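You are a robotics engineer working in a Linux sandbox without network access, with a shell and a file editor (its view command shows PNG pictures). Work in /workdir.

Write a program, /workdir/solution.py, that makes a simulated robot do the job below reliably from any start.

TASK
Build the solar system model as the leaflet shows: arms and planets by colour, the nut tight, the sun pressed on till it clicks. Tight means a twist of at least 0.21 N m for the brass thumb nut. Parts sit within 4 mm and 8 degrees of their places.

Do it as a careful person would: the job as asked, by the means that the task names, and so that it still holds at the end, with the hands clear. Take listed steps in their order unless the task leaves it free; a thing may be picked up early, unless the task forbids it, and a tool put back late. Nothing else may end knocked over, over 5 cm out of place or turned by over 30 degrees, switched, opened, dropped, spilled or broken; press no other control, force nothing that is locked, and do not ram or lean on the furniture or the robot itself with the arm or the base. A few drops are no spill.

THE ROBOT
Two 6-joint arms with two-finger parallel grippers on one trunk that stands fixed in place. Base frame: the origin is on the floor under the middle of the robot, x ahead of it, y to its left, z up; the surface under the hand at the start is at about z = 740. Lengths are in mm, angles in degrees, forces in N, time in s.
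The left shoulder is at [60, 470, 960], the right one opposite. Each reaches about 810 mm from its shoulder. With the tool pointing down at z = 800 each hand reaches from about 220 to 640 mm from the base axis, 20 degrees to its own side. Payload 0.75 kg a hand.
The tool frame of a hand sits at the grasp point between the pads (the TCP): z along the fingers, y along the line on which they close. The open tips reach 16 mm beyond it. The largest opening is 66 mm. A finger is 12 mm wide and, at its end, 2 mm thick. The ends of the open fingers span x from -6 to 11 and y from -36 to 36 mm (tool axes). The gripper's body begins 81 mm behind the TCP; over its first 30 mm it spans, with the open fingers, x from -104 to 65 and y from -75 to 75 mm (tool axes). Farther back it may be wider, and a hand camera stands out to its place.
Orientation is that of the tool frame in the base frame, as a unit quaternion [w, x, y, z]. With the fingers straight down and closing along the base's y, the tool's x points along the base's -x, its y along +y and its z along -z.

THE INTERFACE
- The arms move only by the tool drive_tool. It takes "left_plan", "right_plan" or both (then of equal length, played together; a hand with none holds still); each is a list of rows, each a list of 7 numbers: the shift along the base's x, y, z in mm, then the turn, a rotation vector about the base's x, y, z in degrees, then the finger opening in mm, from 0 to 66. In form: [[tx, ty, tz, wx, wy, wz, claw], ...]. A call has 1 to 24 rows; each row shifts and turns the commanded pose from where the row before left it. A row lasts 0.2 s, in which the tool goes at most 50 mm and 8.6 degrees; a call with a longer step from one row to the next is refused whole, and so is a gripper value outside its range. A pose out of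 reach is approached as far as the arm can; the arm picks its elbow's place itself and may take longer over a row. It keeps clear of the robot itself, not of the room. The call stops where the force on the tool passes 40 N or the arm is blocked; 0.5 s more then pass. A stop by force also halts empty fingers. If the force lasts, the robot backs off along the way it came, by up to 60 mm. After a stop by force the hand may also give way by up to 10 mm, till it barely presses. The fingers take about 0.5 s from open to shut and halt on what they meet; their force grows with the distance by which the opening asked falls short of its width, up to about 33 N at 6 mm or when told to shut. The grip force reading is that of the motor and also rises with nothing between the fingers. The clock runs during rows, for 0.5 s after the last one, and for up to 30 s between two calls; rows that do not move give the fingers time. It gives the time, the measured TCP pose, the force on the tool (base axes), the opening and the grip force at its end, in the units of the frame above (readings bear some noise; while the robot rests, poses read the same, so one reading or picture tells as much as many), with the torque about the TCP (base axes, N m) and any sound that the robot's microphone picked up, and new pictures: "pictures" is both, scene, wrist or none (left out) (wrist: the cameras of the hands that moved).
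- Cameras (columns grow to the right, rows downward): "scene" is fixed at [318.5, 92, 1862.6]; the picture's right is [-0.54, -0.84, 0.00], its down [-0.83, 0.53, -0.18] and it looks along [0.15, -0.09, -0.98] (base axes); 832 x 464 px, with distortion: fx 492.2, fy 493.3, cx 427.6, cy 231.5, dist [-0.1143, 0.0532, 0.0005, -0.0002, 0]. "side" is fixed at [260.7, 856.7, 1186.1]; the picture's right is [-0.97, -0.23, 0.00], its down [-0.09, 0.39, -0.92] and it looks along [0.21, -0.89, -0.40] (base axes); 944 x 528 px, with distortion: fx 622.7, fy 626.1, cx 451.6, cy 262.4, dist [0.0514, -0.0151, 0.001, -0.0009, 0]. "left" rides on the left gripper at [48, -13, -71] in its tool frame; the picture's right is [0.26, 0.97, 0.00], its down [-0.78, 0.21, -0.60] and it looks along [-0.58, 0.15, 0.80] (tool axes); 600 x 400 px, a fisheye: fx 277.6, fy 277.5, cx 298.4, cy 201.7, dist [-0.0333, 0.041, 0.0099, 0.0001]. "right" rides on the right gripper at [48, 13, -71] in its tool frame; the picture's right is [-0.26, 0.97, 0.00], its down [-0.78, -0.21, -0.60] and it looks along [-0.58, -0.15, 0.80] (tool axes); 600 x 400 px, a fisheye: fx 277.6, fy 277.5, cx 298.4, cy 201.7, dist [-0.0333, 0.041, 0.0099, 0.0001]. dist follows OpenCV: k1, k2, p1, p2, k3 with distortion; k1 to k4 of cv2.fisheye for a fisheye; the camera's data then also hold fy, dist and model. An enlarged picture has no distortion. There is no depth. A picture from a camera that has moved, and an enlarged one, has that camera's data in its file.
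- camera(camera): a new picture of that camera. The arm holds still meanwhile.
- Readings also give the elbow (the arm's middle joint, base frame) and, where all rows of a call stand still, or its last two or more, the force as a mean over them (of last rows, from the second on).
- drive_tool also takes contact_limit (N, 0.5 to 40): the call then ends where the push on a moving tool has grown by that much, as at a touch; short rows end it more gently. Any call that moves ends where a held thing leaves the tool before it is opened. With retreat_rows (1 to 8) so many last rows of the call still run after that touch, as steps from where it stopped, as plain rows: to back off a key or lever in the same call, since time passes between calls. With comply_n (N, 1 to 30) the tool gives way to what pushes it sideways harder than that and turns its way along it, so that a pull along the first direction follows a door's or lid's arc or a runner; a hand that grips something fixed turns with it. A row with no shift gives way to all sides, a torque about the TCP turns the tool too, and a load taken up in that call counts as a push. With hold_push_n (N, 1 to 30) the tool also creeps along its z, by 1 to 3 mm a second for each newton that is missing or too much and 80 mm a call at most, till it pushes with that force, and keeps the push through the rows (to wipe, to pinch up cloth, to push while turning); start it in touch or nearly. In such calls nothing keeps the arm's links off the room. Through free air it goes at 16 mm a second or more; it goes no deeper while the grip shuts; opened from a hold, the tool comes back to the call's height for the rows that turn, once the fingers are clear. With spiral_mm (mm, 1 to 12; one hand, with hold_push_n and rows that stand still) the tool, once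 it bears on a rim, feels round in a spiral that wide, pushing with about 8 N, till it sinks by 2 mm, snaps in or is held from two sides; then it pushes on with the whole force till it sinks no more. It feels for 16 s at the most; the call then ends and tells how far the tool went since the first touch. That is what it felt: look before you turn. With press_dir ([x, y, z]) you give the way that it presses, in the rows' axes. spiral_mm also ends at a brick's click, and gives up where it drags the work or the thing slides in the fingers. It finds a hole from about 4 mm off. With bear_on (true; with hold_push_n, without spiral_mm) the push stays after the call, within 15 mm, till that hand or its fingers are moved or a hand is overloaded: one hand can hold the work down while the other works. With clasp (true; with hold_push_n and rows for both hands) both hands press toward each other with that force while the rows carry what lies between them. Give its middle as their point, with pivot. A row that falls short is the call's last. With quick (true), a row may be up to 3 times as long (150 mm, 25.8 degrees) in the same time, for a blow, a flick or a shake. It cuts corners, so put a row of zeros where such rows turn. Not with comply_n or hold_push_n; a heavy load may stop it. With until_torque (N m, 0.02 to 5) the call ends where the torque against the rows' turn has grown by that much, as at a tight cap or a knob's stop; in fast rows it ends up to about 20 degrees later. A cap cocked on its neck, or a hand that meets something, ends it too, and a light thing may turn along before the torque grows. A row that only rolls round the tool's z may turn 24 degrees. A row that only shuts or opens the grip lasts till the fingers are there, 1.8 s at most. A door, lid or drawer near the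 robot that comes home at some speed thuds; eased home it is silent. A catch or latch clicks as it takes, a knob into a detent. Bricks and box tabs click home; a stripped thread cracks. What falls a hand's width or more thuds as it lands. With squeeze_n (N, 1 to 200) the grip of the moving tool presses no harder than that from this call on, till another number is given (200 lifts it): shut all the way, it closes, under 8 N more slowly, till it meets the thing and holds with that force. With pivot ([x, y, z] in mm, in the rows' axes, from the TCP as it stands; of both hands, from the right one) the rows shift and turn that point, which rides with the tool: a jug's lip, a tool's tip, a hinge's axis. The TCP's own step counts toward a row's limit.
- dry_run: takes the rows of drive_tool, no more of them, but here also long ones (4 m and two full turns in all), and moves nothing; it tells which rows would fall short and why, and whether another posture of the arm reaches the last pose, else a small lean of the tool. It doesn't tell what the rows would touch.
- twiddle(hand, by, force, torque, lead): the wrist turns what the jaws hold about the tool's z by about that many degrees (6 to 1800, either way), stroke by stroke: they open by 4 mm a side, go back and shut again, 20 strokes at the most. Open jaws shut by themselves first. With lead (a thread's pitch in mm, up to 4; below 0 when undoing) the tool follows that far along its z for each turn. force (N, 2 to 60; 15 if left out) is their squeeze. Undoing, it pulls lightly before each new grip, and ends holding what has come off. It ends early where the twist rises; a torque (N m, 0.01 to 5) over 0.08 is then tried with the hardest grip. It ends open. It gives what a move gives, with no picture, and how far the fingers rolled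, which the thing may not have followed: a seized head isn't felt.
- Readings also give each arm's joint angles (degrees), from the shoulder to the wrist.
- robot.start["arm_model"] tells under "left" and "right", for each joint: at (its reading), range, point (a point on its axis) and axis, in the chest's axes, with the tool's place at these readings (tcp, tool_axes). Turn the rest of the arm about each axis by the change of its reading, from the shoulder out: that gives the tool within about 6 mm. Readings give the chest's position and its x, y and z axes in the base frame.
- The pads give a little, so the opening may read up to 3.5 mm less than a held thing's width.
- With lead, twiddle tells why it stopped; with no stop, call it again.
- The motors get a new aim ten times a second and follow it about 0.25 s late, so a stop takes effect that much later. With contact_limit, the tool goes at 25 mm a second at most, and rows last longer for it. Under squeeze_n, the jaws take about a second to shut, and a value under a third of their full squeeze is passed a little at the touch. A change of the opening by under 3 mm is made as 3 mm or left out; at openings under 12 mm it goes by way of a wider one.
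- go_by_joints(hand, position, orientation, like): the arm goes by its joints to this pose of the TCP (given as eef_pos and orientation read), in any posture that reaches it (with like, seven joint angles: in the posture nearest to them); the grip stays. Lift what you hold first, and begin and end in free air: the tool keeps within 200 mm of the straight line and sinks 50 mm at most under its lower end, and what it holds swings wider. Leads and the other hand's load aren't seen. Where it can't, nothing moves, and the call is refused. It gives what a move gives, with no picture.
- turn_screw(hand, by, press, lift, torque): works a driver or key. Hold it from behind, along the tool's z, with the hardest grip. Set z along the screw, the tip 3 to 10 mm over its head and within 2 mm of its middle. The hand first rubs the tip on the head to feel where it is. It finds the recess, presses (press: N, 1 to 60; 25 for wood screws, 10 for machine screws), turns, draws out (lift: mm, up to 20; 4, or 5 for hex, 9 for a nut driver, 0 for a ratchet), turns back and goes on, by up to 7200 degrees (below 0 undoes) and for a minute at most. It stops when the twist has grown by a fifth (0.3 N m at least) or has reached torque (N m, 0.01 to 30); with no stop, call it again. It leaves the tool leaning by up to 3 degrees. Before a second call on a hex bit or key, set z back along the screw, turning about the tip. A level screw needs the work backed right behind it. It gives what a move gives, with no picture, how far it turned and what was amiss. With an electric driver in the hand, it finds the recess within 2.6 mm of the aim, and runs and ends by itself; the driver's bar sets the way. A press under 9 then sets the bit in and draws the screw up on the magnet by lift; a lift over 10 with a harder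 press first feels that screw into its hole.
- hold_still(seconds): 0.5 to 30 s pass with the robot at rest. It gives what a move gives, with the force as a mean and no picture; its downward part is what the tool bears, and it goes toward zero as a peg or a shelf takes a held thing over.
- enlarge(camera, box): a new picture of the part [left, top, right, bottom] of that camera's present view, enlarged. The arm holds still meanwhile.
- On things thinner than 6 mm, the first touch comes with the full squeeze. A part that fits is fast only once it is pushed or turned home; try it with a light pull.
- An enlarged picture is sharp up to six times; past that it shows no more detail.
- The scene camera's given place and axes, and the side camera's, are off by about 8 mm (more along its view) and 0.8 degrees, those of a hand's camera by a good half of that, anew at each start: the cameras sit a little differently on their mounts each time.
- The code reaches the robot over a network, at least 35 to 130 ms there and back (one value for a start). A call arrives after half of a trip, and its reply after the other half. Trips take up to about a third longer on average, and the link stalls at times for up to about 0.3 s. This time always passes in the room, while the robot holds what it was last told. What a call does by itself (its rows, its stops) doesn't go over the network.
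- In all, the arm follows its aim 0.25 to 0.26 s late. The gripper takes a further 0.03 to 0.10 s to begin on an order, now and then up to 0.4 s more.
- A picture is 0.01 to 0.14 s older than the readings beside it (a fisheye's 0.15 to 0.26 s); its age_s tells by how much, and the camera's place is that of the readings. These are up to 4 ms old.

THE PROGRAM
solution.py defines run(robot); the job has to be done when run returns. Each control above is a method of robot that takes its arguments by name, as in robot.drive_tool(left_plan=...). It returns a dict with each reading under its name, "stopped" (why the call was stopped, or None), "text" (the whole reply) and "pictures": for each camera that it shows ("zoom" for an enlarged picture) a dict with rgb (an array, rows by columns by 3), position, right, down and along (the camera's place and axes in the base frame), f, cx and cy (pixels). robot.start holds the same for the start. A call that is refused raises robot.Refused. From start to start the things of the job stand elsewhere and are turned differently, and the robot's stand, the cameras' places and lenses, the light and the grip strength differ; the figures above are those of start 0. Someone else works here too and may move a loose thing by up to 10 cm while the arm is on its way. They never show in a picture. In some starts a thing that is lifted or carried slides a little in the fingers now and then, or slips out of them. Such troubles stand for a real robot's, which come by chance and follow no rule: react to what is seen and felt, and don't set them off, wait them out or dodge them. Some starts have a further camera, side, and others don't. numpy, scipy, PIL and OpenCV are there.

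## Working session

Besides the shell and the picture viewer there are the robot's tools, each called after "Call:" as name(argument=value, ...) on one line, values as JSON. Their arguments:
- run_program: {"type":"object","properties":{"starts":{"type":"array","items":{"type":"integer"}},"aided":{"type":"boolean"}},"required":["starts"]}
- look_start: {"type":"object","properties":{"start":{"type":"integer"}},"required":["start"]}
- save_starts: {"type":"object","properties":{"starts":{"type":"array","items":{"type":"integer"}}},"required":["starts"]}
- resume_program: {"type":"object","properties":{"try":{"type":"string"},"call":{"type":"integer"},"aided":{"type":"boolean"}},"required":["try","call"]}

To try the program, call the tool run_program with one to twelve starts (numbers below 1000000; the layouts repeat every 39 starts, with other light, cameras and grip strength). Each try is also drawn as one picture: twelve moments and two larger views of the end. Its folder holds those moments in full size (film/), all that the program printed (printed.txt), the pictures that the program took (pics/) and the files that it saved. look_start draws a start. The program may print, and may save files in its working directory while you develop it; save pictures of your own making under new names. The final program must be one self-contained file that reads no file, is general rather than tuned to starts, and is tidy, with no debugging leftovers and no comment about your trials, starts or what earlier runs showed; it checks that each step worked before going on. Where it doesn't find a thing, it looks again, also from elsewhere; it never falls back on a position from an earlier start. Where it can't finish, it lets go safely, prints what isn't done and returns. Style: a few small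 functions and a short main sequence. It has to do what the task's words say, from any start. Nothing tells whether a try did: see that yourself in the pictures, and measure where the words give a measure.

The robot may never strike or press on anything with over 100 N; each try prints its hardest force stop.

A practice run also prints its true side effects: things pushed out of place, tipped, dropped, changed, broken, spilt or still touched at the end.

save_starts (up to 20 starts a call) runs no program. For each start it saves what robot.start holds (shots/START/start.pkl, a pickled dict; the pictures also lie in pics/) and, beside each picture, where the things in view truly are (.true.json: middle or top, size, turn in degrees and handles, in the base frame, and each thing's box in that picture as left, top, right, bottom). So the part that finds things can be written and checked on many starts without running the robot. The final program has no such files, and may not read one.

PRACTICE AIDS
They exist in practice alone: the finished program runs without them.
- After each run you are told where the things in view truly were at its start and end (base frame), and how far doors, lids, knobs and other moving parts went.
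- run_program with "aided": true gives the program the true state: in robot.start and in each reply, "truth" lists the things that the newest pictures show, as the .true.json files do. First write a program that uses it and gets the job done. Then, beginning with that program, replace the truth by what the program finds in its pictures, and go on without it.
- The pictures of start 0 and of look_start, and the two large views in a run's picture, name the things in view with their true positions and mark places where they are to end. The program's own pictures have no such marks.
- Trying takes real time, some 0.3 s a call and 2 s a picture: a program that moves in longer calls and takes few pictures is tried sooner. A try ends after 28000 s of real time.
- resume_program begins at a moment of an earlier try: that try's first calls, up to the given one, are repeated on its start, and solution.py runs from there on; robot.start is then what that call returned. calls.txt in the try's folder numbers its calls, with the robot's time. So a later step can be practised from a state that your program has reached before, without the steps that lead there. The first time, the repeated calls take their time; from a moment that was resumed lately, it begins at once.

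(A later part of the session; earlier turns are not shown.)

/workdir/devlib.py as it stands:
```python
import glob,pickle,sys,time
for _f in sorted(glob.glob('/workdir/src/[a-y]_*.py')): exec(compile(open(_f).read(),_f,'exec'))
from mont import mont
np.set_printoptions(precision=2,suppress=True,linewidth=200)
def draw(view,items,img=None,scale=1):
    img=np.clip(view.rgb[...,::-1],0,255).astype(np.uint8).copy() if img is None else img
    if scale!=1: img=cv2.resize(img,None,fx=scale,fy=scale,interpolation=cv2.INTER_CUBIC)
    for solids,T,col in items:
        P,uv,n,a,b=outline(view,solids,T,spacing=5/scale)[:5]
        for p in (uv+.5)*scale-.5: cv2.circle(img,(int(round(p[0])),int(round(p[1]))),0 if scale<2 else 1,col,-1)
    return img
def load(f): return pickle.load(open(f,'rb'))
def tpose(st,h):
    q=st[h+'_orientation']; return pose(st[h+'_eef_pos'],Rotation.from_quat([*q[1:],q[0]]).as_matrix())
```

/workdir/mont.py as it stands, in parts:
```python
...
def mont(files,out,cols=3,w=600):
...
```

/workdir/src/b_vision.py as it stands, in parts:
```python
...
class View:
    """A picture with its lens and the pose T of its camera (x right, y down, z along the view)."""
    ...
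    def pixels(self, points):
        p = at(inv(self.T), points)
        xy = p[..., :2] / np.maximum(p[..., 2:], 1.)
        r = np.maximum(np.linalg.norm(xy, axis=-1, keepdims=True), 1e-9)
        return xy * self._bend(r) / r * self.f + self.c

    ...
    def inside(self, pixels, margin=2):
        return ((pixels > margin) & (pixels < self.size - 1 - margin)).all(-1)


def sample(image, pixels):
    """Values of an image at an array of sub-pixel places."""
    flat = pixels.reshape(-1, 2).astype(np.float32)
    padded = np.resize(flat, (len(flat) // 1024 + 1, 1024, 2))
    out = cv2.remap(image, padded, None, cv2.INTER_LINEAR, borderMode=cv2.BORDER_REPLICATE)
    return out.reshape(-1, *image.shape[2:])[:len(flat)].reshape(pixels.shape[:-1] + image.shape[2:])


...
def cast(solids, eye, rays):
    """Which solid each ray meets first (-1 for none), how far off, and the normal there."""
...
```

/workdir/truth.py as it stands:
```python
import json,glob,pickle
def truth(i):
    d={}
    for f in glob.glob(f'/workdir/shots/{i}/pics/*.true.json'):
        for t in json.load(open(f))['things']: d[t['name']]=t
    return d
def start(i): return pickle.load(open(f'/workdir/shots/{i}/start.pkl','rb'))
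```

View /workdir/start0/pics/000_scene.png

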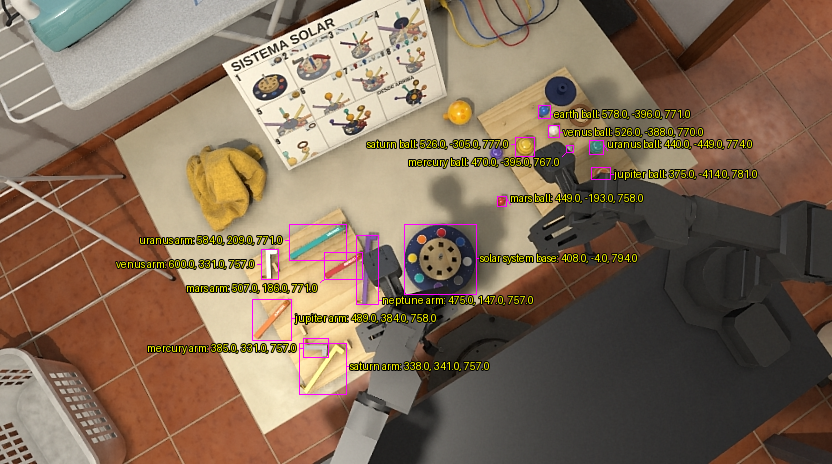

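```bash
cd /workdir && python3 mont.py 2 700 runs/003_start0/z_leaf1_zoom.png runs/003_start0/z_leaf2_zoom.png runs/003_start0/z_leaf3_zoom.png runs/003_start0/z_leaf4_zoom.png
```

```text
(no output)
```

View /workdir/tmp/m.png

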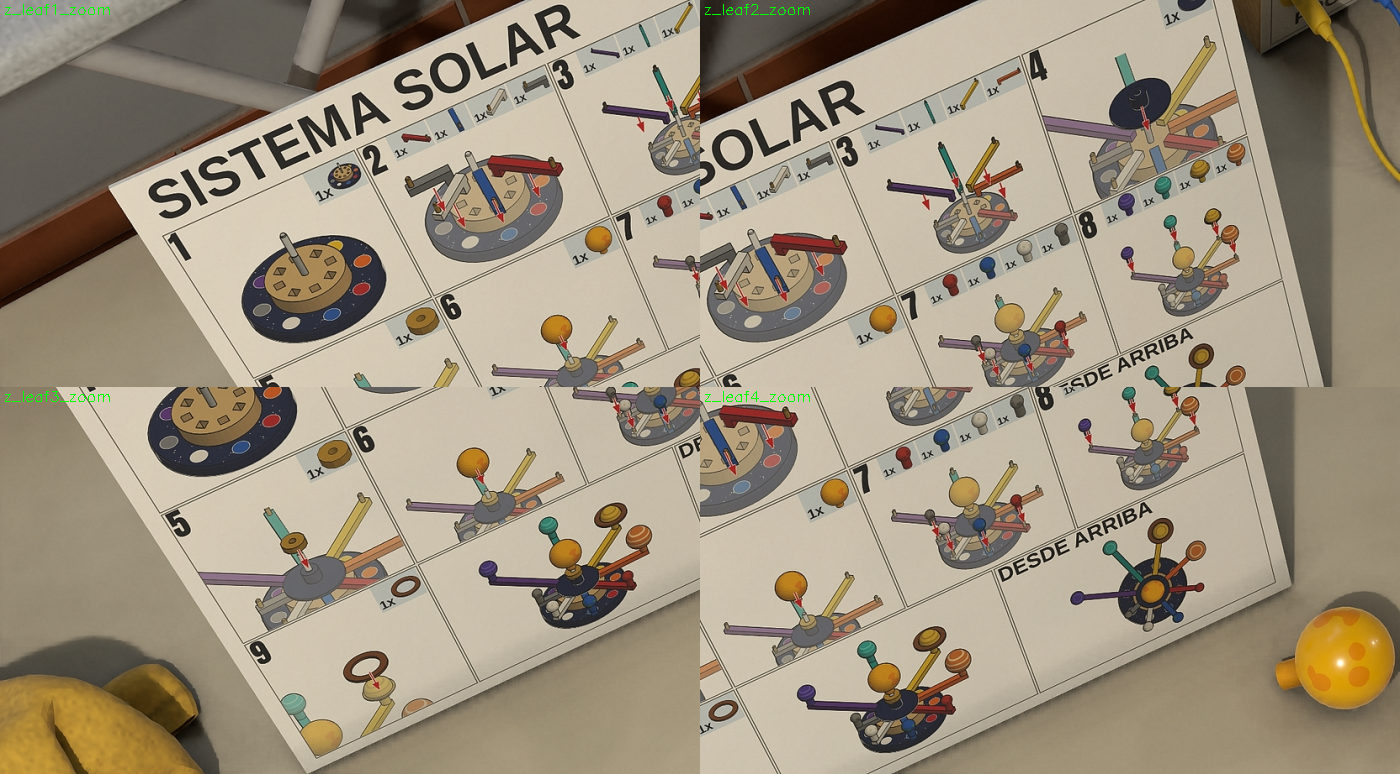

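```bash
cd /workdir && cat > tmp/ls.py <<'E'
from devlib import *
for st in (3,5,22,27):
    tags=[(f[-7:-4],load(f)['tag']) for f in sorted(glob.glob(f'runs/008_start{st}/p*.pkl'))]
    print(st,[t for t in tags if t[1]!='base'])
E
python3 -c "exec(open('tmp/ls.py').read())"; tail -60 solution.py
```

```text
3 [('000', 'park'), ('001', 'tile'), ('002', 'tile'), ('003', 'tile'), ('028', 'mercury arm'), ('029', 'mercury arm'), ('030', 'venus arm'), ('031', 'venus arm'), ('032', 'earth arm'), ('033', 'earth arm'), ('034', 'mars arm'), ('035', 'mars arm'), ('036', 'jupiter arm'), ('037', 'jupiter arm'), ('038', 'saturn arm'), ('039', 'saturn arm'), ('040', 'uranus arm'), ('041', 'uranus arm'), ('042', 'neptune arm'), ('043', 'neptune arm'), ('068', 'grid'), ('069', 'grid'), ('070', 'grid'), ('071', 'grid'), ('072', 'grid'), ('073', 'grid'), ('074', 'grid'), ('075', 'grid'), ('076', 'grid'), ('077', 'grid'), ('078', 'grid'), ('079', 'grid')]
5 [('000', 'park'), ('001', 'tile'), ('002', 'tile'), ('003', 'tile'), ('028', 'mercury arm'), ('029', 'mercury arm'), ('030', 'venus arm'), ('031', 'venus arm'), ('032', 'earth arm'), ('033', 'earth arm'), ('034', 'mars arm'), ('035', 'mars arm'), ('036', 'jupiter arm'), ('037', 'jupiter arm'), ('038', 'saturn arm'), ('039', 'saturn arm'), ('040', 'uranus arm'), ('041', 'uranus arm'), ('042', 'neptune arm'), ('043', 'neptune arm'), ('068', 'grid'), ('069', 'grid'), ('070', 'grid'), ('071', 'grid'), ('072', 'grid'), ('073', 'grid'), ('074', 'grid'), ('075', 'grid'), ('076', 'grid'), ('077', 'grid'), ('078', 'grid'), ('079', 'grid')]
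22 [('000', 'park'), ('001', 'tile'), ('002', 'tile'), ('003', 'tile'), ('028', 'mercury arm'), ('029', 'mercury arm'), ('030', 'venus arm'), ('031', 'venus arm'), ('032', 'earth arm'), ('033', 'earth arm'), ('034', 'mars arm'), ('035', 'mars arm'), ('036', 'jupiter arm'), ('037', 'jupiter arm'), ('038', 'saturn arm'), ('039', 'saturn arm'), ('040', 'uranus arm'), ('041', 'uranus arm'), ('042', 'neptune arm'), ('043', 'neptune arm'), ('068', 'grid'), ('069', 'grid'), ('070', 'grid'), ('071', 'grid'), ('072', 'grid'), ('073', 'grid'), ('074', 'grid'), ('075', 'grid'), ('076', 'grid'), ('077', 'grid'), ('078', 'grid'), ('079', 'grid')]
27 [('000', 'park'), ('001', 'tile'), ('002', 'tile'), ('003', 'tile'), ('028', 'mercury arm'), ('029', 'mercury arm'), ('030', 'venus arm'), ('031', 'venus arm'), ('032', 'earth arm'), ('033', 'earth arm'), ('034', 'mars arm'), ('035', 'mars arm'), ('036', 'jupiter arm'), ('037', 'jupiter arm'), ('038', 'saturn arm'), ('039', 'saturn arm'), ('040', 'uranus arm'), ('041', 'uranus arm'), ('042', 'neptune arm'), ('043', 'neptune arm'), ('068', 'grid'), ('069', 'grid'), ('070', 'grid'), ('071', 'grid'), ('072', 'grid'), ('073', 'grid'), ('074', 'grid'), ('075', 'grid'), ('076', 'grid'), ('077', 'grid'), ('078', 'grid'), ('079', 'grid')]
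            print('go',h,np.round(T[:3,3],1),'err',np.round(gap_between(T,s.pose(h)),1),'F',r[h+'_contact_force'],r['stopped'])
        return r
    def pic(s,cam,box=None,tag=''):
        r=s.call('enlarge',camera=cam,box=[int(x) for x in box]) if box is not None else s.call('camera',camera=cam)
        p=dict(list(r['pictures'].values())[0]); p['state']={k:v for k,v in s.last.items() if k not in('pictures','text','arm_model')}; p['cam']=cam;p['truth']=r.get('truth');p['tag']=tag;p['box']=box
        pickle.dump(p,open(f'p{s.n:03d}.pkl','wb')); cv2.imwrite(f'p{s.n:03d}.jpg',p['rgb'][...,::-1]); s.n+=1
        return p
DOWN=rot([0,180,0])
def look_pose(h,target,dist,yaw,tilt=(0,0,0),px=(0,-0.36)):
    R=rot(tilt)@rot(yaw*Z)@DOWN
    s=SIDE[h]; c=np.array([48,13*s,-71.]); right=np.array([-.26*s,.97,0]); dn=np.array([-.78,-.21*s,-.6]); al=np.array([-.58,-.15*s,.8])
    d=unit(al+px[0]*right+px[1]*dn)
    return pose(np.array(target)-R@(c+dist*d),R)

def boxfor(b,h,target,radius):
    s=SIDE[h]; T=b.pose(h)@pose([48,13*s,-71.],axes([-.58,-.15*s,.8],[-.26*s,.97,0]))
    p=at(inv(T),target); r=np.hypot(p[0],p[1]); th=np.arctan2(r,p[2]); c=np.array([298,201])+277*th*p[:2]/r
    w=max(277*radius/norm(p),40)
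    return [max(c[0]-w,0),max(c[1]-w,0),min(c[0]+w,599),min(c[1]+w,399)]
def shot(b,h,target,radius,tag):
    b.call('hold_still',seconds=.6); return b.pic(h,boxfor(b,h,target,radius),tag)
import sys
def run(robot):
    sys.stdout=open('log.txt','w'); t0=time.time()
    b=B(robot)
    tr={t['name']:t for t in robot.start['truth']}
    park={h:pose([230,-480*SIDE[h],1060],rot([0,0,-20*SIDE[h]])@DOWN) for h in SIDE}
    def upd(p): tr.update({t['name']:t for t in p['truth'] or []})
    for h in SIDE: b.go(h,park[h])
    b.pic('scene',tag='park')
    sc=robot.start['pictures']['scene']
    for y in (-330,0,330):
        d=np.array([470,y,760])-sc['position']; u=np.array([d@sc['right'],d@sc['down']])/(d@sc['along'])*sc['f']*.98+[sc['cx'],sc['cy']]
        b.pic('scene',[max(u[0]-170,0),max(u[1]-95,0),min(u[0]+170,831),min(u[1]+95,463)],'tile')
    rng=np.random.default_rng(int(sc['f']*10))
    for h in SIDE:
        b.go(h,pose([330,-130*SIDE[h],1000],DOWN))
        for yaw in np.linspace(-160,160,24):
            c=np.array([*tr['solar system base']['centre'][:2],770.])
            for t in range(400):
                tilt=np.r_[rng.uniform(-60,60,2),0]
                T=look_pose(h,c,rng.uniform(200,450),yaw+55*SIDE[h],tilt)
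                if T[2,3]>910 and 560>T[0,3]>270 and at(T,[-104,0,-100])[2]>900 and at(T,[0,0,-200])[0]<560 and inverse(h,T) is not None: break
            else: continue
            b.go(h,T); upd(shot(b,h,c,95,'base'))
        b.go(h,pose([330,-130*SIDE[h],1000],DOWN))
        if h=='left': targets=[(n,np.array(tr[n]['centre']),tr[n]['size'][0]/2+35) for n in tr if 'arm' in n]
        else:
            B_=np.array([tr[n]['centre'] for n in tr if 'ball' in n]); m=np.array([470,B_[:,1].mean(),765])
            targets=[('grid',m+[x,y,0],100) for x,y in ((-90,110),(-90,-80),(0,-100),(0,90),(100,110),(100,-80))]
        for n,c,rad in targets:
            for k in range(2):
                for t in range(400):
                    tilt=np.r_[rng.uniform(-15-25*k,15+25*k,2),0]
                    T=look_pose(h,c,rng.uniform(170,260),rng.uniform(-90,90),tilt)
                    if T[2,3]>860 and T[0,3]>270 and at(T,[-104,0,-100])[0]<650 and inverse(h,T) is not None: break
                else: continue
                b.go(h,T); upd(shot(b,h,c,rad,n))
        b.go(h,park[h])
    print('real',time.time()-t0); sys.stdout.flush()
```

```bash
cd /workdir && python3 mont.py 4 400 runs/008_start3/p0{28..43}.jpg
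```

```text
(no output)
```

View /workdir/tmp/m.png

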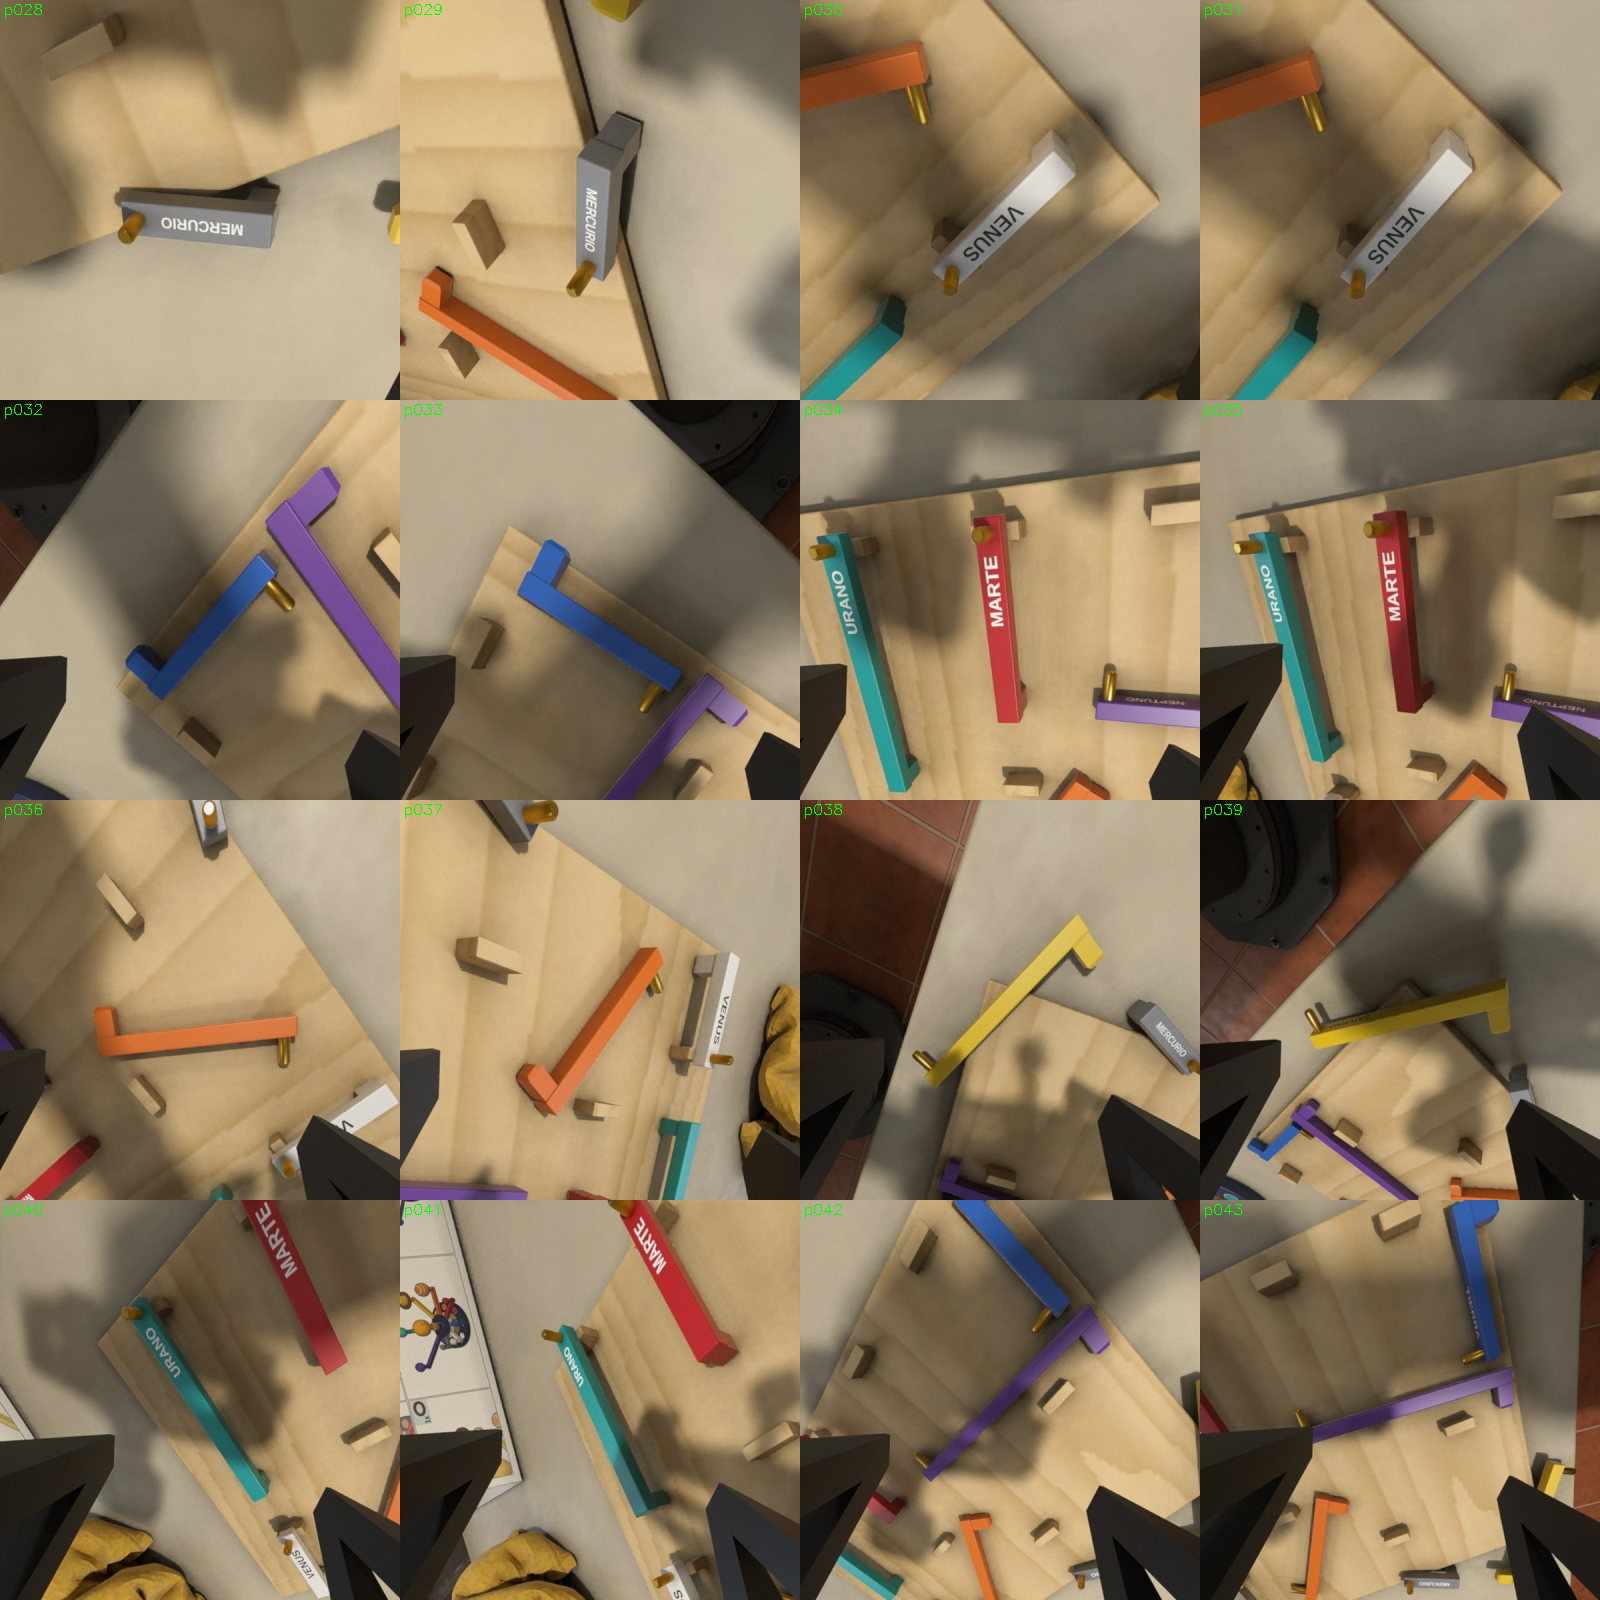

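```bash
cd /workdir && python3 mont.py 3 560 $(for i in 1 2 4 7 9 12 15 18 21 25 30 36; do echo shots/$i/pics/000_scene.png; done)
```

```text
(no output)
```

View /workdir/tmp/m.png

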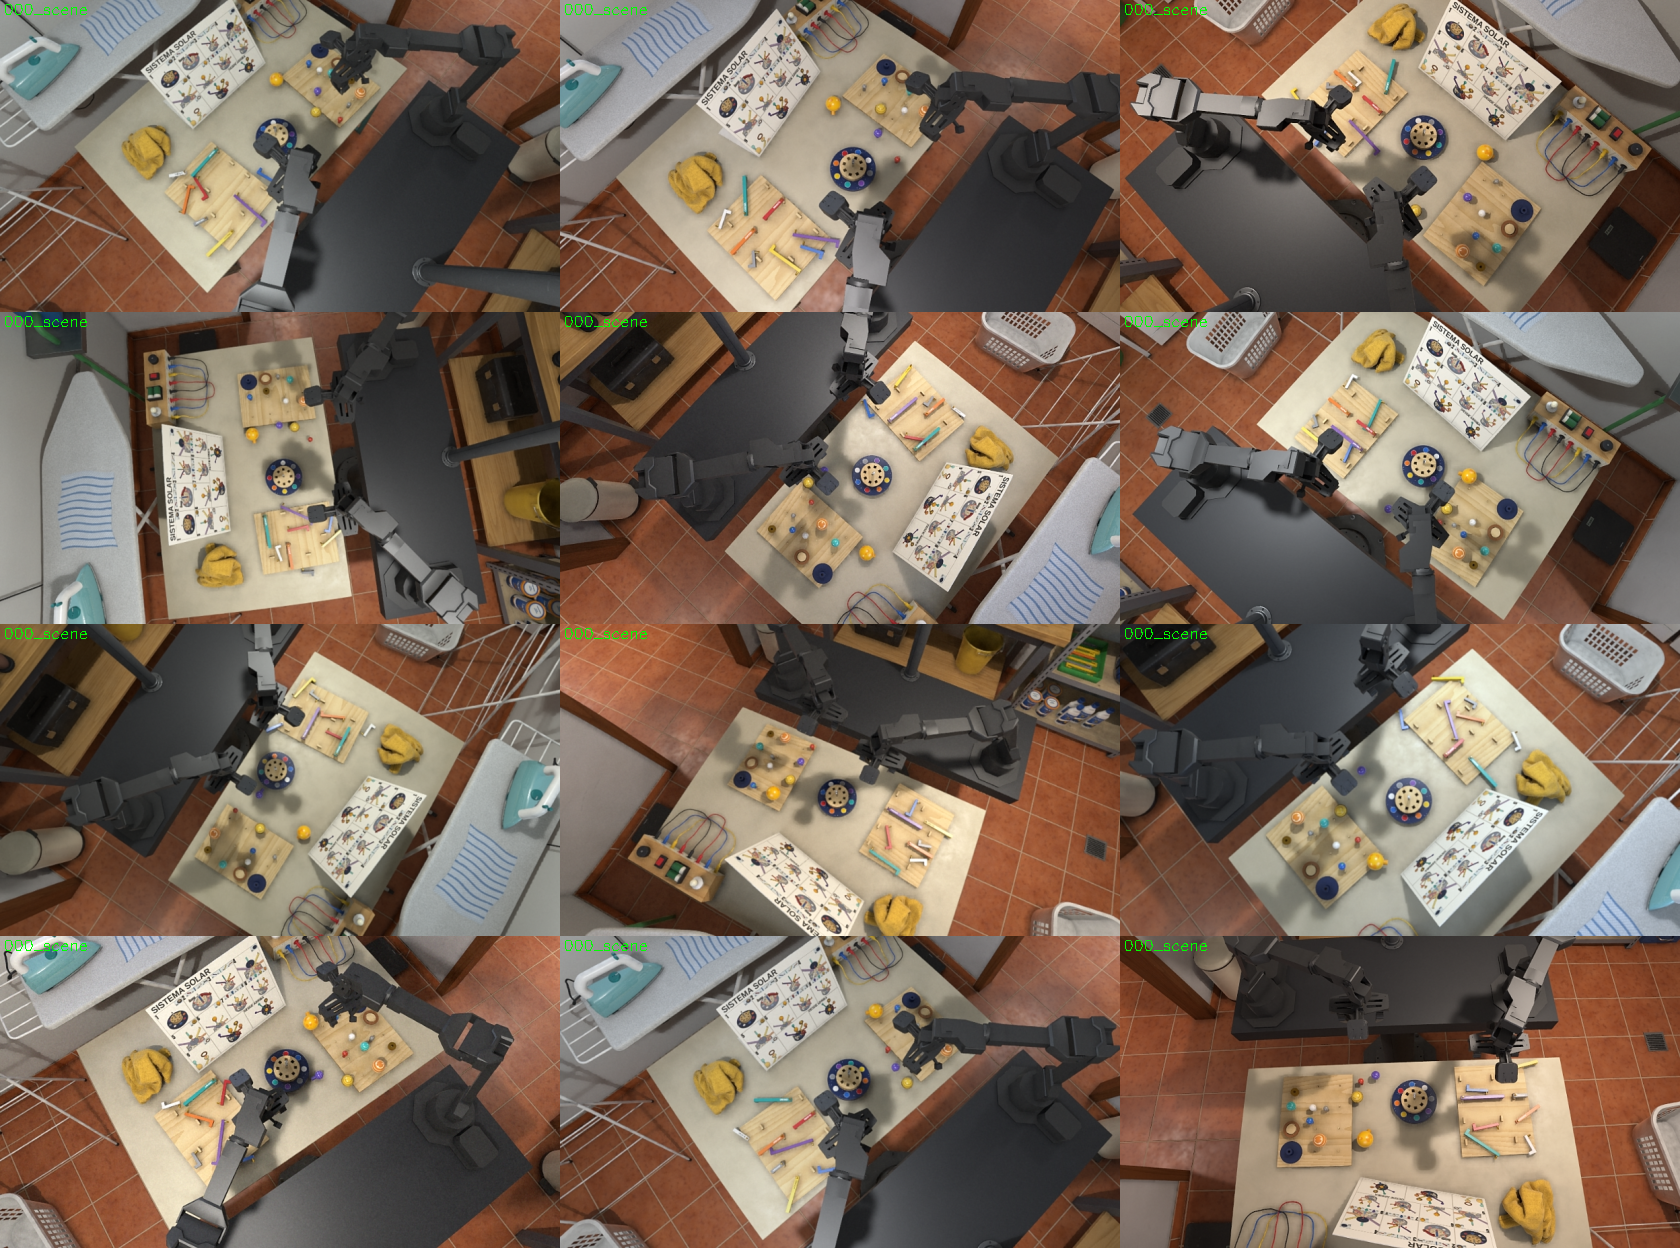

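```bash
cd /workdir && cat > tmp/rect.py <<'E'
from devlib import *
from truth import *
def rect(v,z=740,s=.42):
    xs=np.arange(950,100,-1/s); ys=np.arange(750,-750,-1/s)
    P=np.stack(np.broadcast_arrays(xs[:,None],ys[None,:],float(z)),-1)
    uv=v.pixels(P); im=(sample(v.rgb,uv)*v.inside(uv)[...,None])[...,::-1].astype(np.uint8).copy()
    for x in range(200,1000,100): cv2.line(im,(0,int((950-x)*s)),(im.shape[1],int((950-x)*s)),(0,255,0) if x==300 else (255,255,255),1) if x in(300,700) else 0
    for y in (-400,0,400): cv2.line(im,(int((750-y)*s),0),(int((750-y)*s),im.shape[0]),(255,255,255),1)
    return im
ims=[]
for i in (2,4,7,9,12,15,18,21,36,38,26,10):
    im=rect(View(start(i)['pictures']['scene'])); cv2.putText(im,str(i),(3,20),0,.7,(0,255,0),2); ims.append(im)
mont(ims,'tmp/m.png',3,600)
E
python3 -c "exec(open('tmp/rect.py').read())"
```

```text
(no output)
```

View /workdir/tmp/m.png

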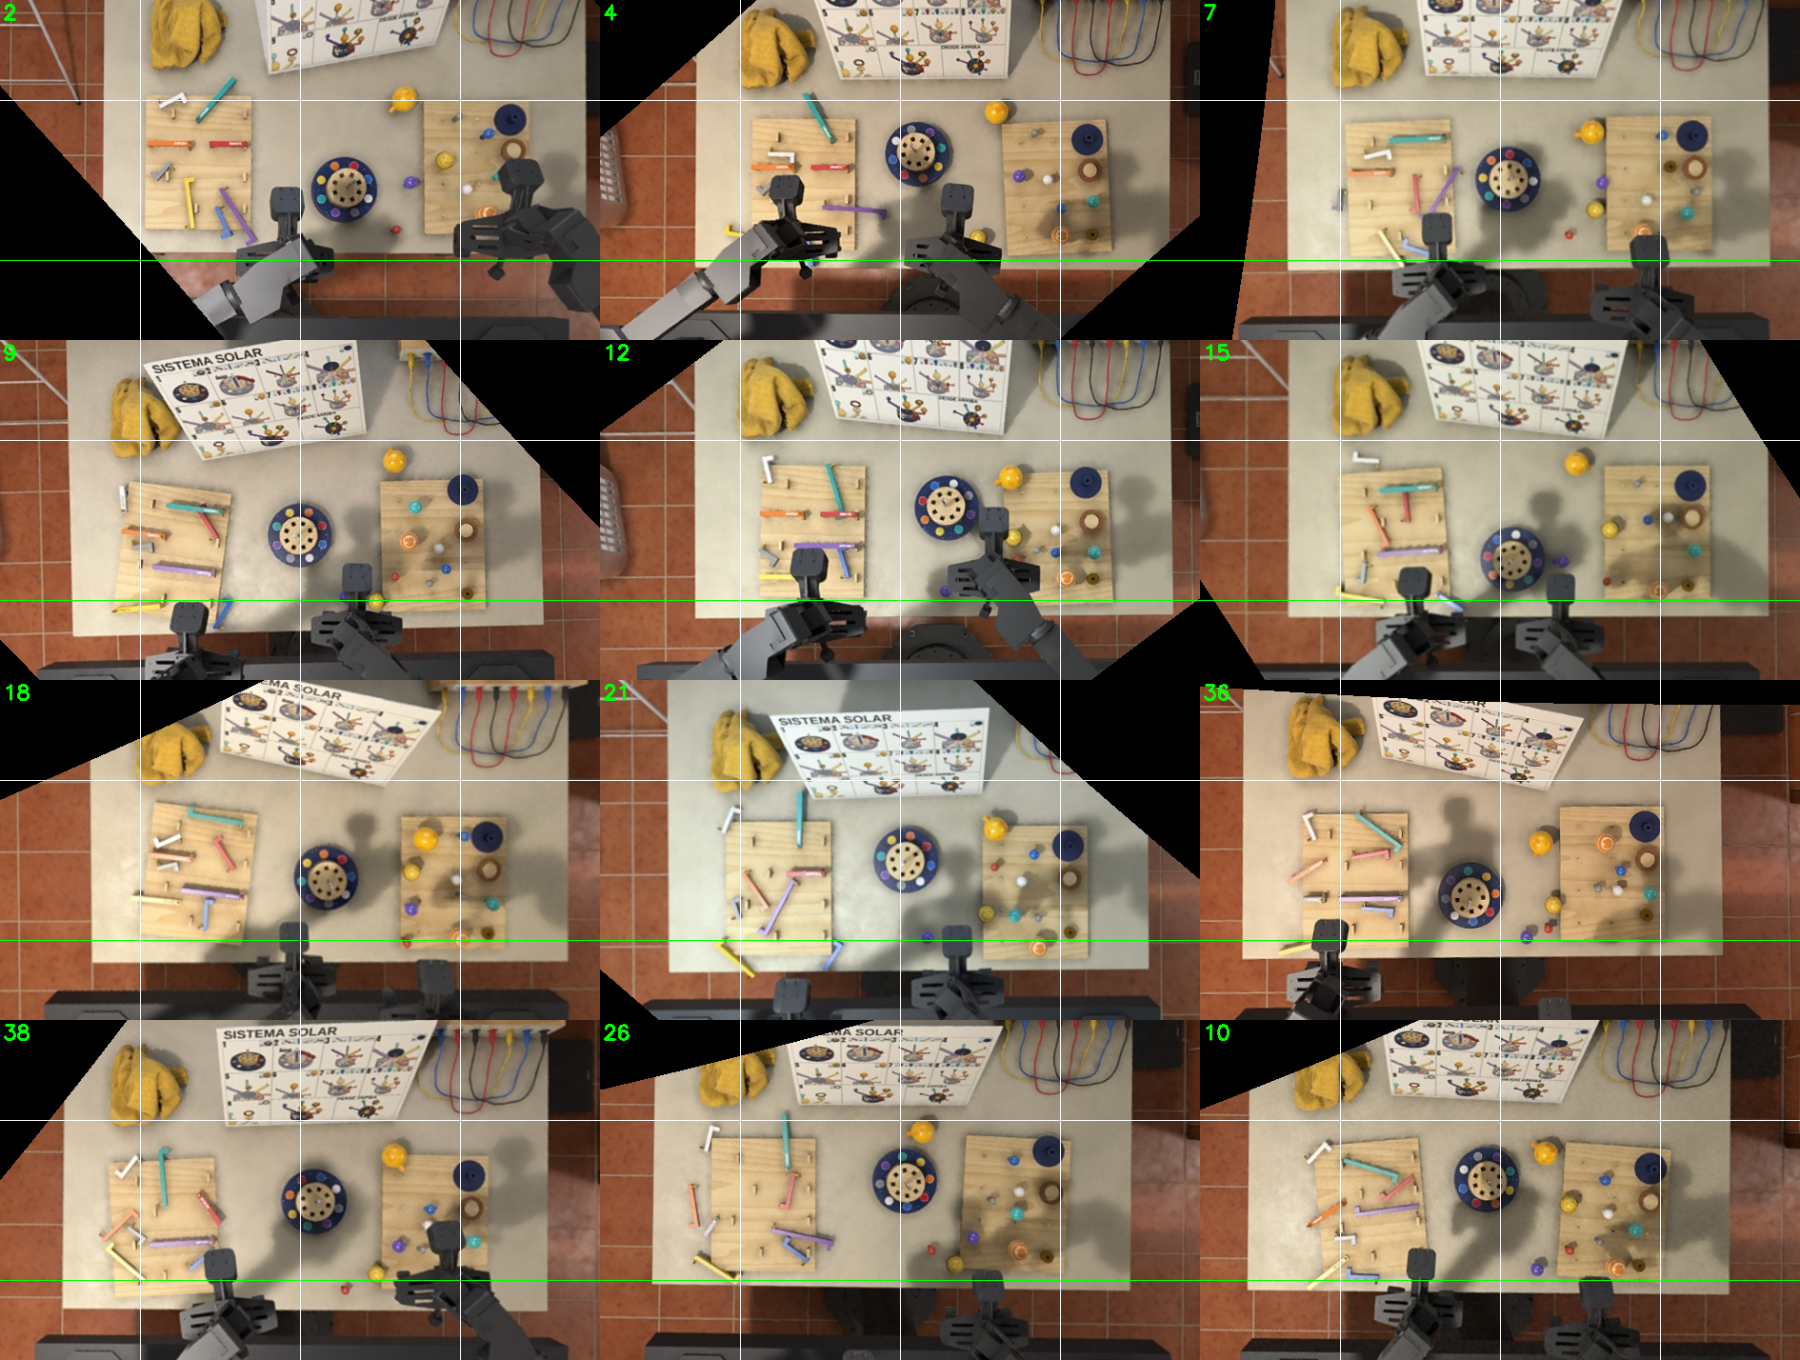

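```bash
cd /workdir && python3 mont.py 4 450 runs/008_start3/p0{68..79}.jpg
```

```text
(no output)
```

View /workdir/tmp/m.png

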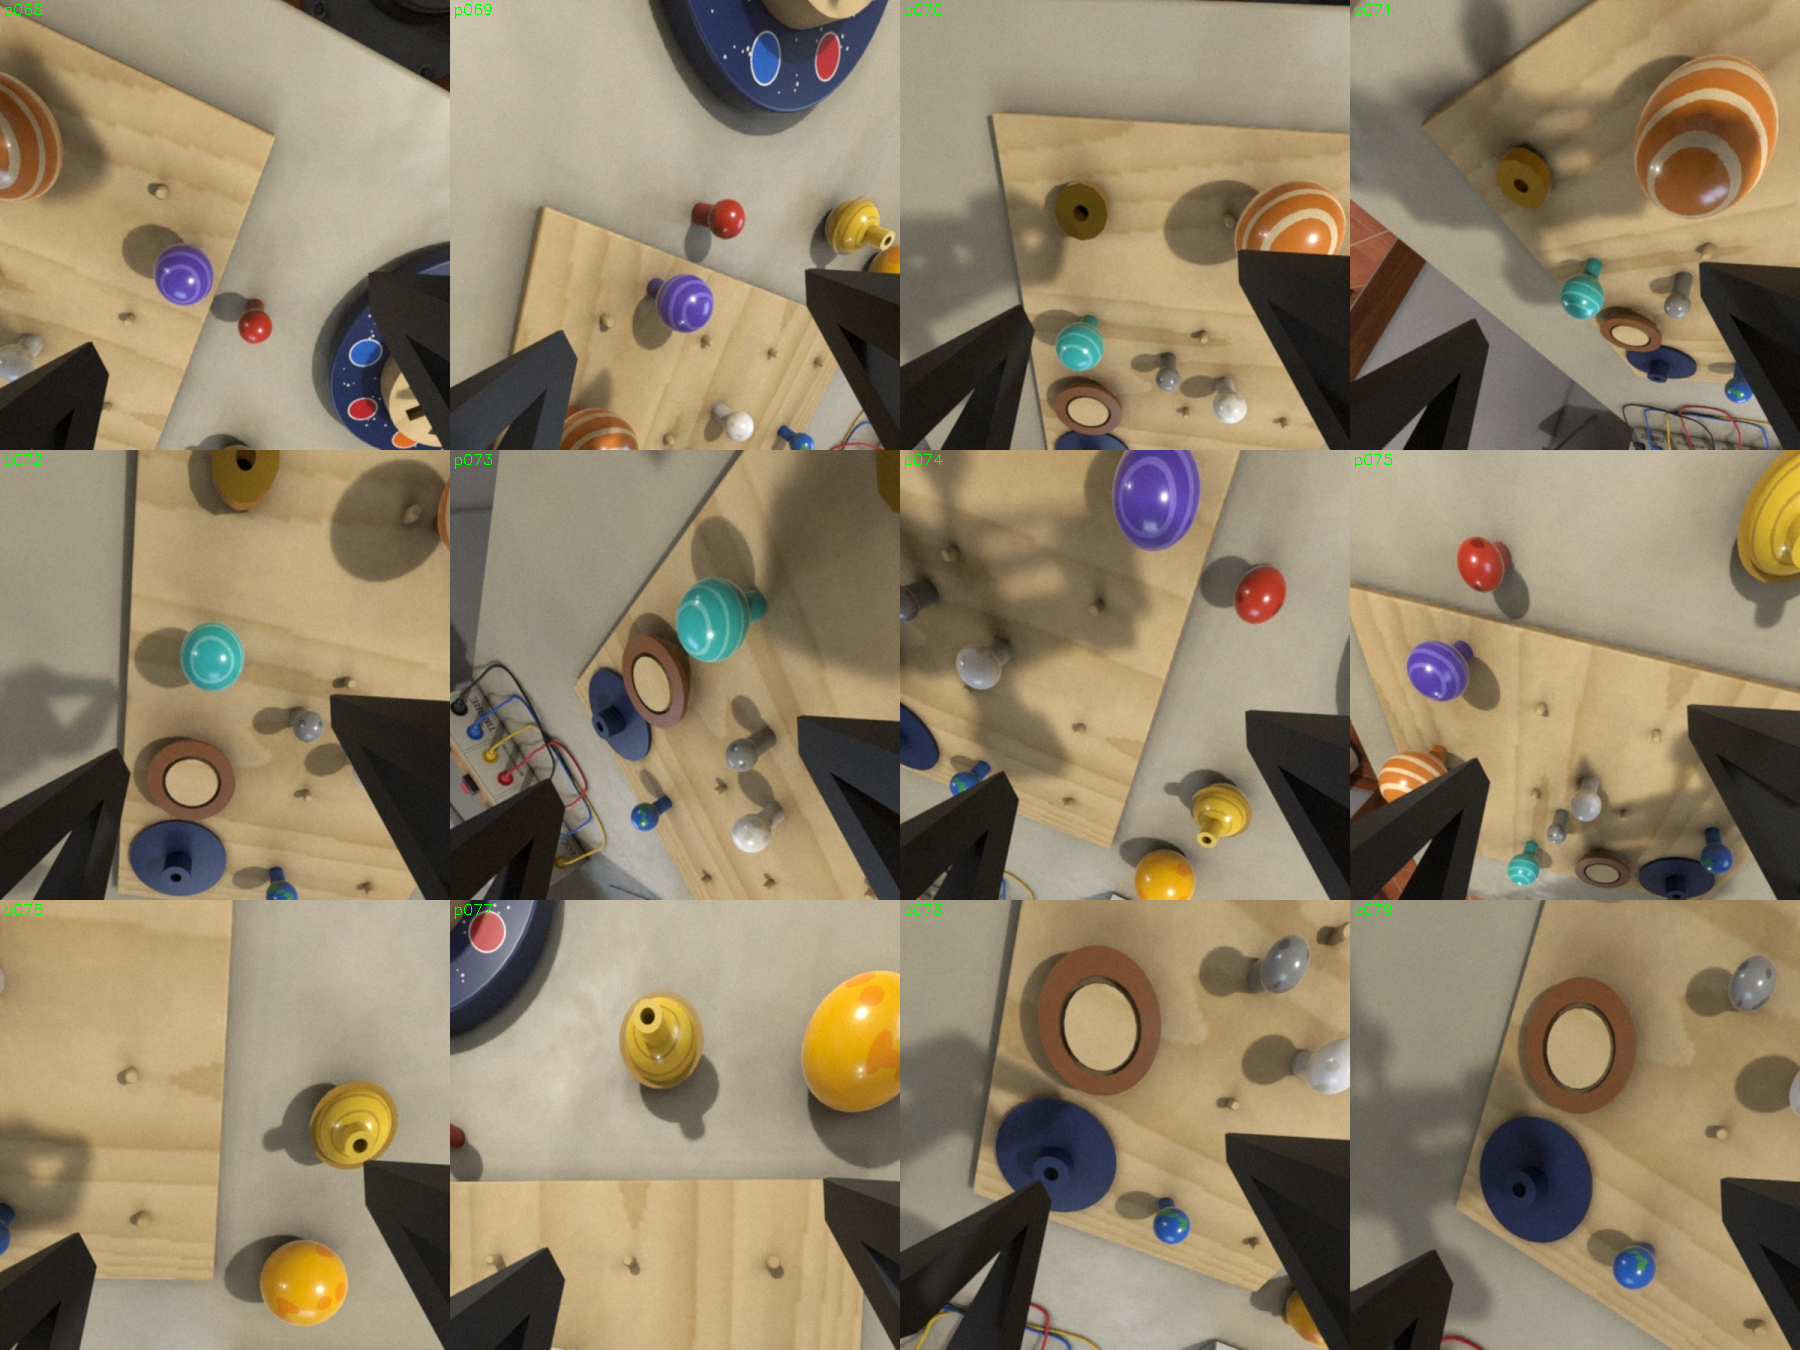

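```bash
cd /workdir && cat > tmp/cast.py <<'E'
from devlib import *
from truth import *
def chroma(c): l=np.log(np.asarray(c,float)+4); return np.stack([l[...,0]-l[...,1],l[...,2]-l[...,1],l.mean(-1)],-1)
for i in range(0,39,3):
    s=start(i); t=truth(i); c=np.array(t['solar system base']['centre']); o=[]
    for cam in ('scene','left','right'):
        v=View(s['pictures'][cam])
        P=np.array([[c[0]+x,c[1]+y,740.] for x in range(-120,200,8) for y in range(-130,130,8) if np.hypot(x,y)>115])
        uv=v.pixels(P); uv=uv[v.inside(uv)]; k=chroma(sample(v.rgb,uv)); k=k[k[:,2]>4.4]
        if len(k)<50: o.append('-'); continue
        hi=k[k[:,2]>np.median(k[:,2])]; lo=k[k[:,2]<np.percentile(k[:,2],15)]
        o.append(f'{cam} {np.median(hi,0)} lo {np.median(lo,0)}')
    print(i,*o)
E
python3 -c "exec(open('tmp/cast.py').read())"
```

```text
0 scene [ 0.07 -0.17  5.23] lo [ 0.06 -0.12  4.65] left [ 0.08 -0.15  5.29] lo [ 0.09 -0.16  4.74] right [ 0.11 -0.19  5.13] lo [ 0.11 -0.2   4.61]
3 scene [ 0.07 -0.15  5.21] lo [ 0.03 -0.04  4.53] left [ 0.07 -0.15  5.32] lo [ 0.06 -0.15  4.7 ] right [ 0.05 -0.13  5.14] lo [ 0.06 -0.14  4.53]
6 scene [ 0.08 -0.14  5.19] lo [ 0.07 -0.16  4.79] left [ 0.06 -0.14  4.94] lo [ 0.05 -0.14  4.49] right [ 0.07 -0.15  5.14] lo [ 0.06 -0.16  4.72]
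9 scene [ 0.07 -0.12  5.23] lo [ 0.06 -0.12  4.89] left [ 0.05 -0.11  5.49] lo [ 0.05 -0.1   5.09] right [ 0.08 -0.14  5.05] lo [ 0.07 -0.13  4.71]
12 scene [ 0.03 -0.11  5.26] lo [ 0.03 -0.12  4.98] left [ 0.04 -0.12  5.19] lo [ 0.04 -0.13  4.99] right [ 0.07 -0.13  5.3 ] lo [ 0.09 -0.16  4.88]
15 scene [ 0.03 -0.14  5.23] lo [ 0.04 -0.16  4.67] left [ 0.06 -0.14  5.32] lo [ 0.06 -0.16  4.76] right [ 0.09 -0.22  5.08] lo [ 0.09 -0.23  4.58]
18 scene [ 0.08 -0.16  5.25] lo [ 0.09 -0.18  4.67] left [ 0.07 -0.14  5.31] lo [ 0.05 -0.14  4.82] right [ 0.04 -0.13  5.13] lo [ 0.04 -0.14  4.62]
21 scene [-0.01 -0.08  5.35] lo [ 0.   -0.09  4.79] left [ 0.11 -0.11  5.3 ] lo [ 0.13 -0.17  4.86] right [ 0.09 -0.16  5.27] lo [ 0.08 -0.15  4.83]
24 scene [ 0.08 -0.15  5.14] lo [ 0.09 -0.17  4.68] left [ 0.08 -0.15  5.12] lo [ 0.07 -0.14  4.71] right [ 0.07 -0.15  5.11] lo [ 0.11 -0.2   4.61]
27 scene [ 0.09 -0.16  5.25] lo [ 0.09 -0.17  4.72] left [ 0.07 -0.15  5.33] lo [ 0.06 -0.15  4.77] right [ 0.07 -0.15  5.18] lo [ 0.05 -0.14  4.73]
30 scene [ 0.04 -0.12  5.13] lo [ 0.03 -0.12  4.66] left [ 0.05 -0.13  5.32] lo [ 0.04 -0.14  4.84] right [ 0.03 -0.1   5.25] lo [ 0.02 -0.11  4.83]
33 scene [ 0.08 -0.17  5.07] lo [ 0.08 -0.18  4.68] left [ 0.06 -0.12  5.28] lo [ 0.05 -0.12  4.91] right [ 0.07 -0.16  5.24] lo [ 0.07 -0.16  4.85]
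36 scene [ 0.12 -0.18  5.16] lo [ 0.12 -0.2   4.7 ] left [ 0.06 -0.14  5.05] lo [ 0.05 -0.15  4.61] right [ 0.07 -0.16  5.45] lo [ 0.08 -0.18  5.03]
```

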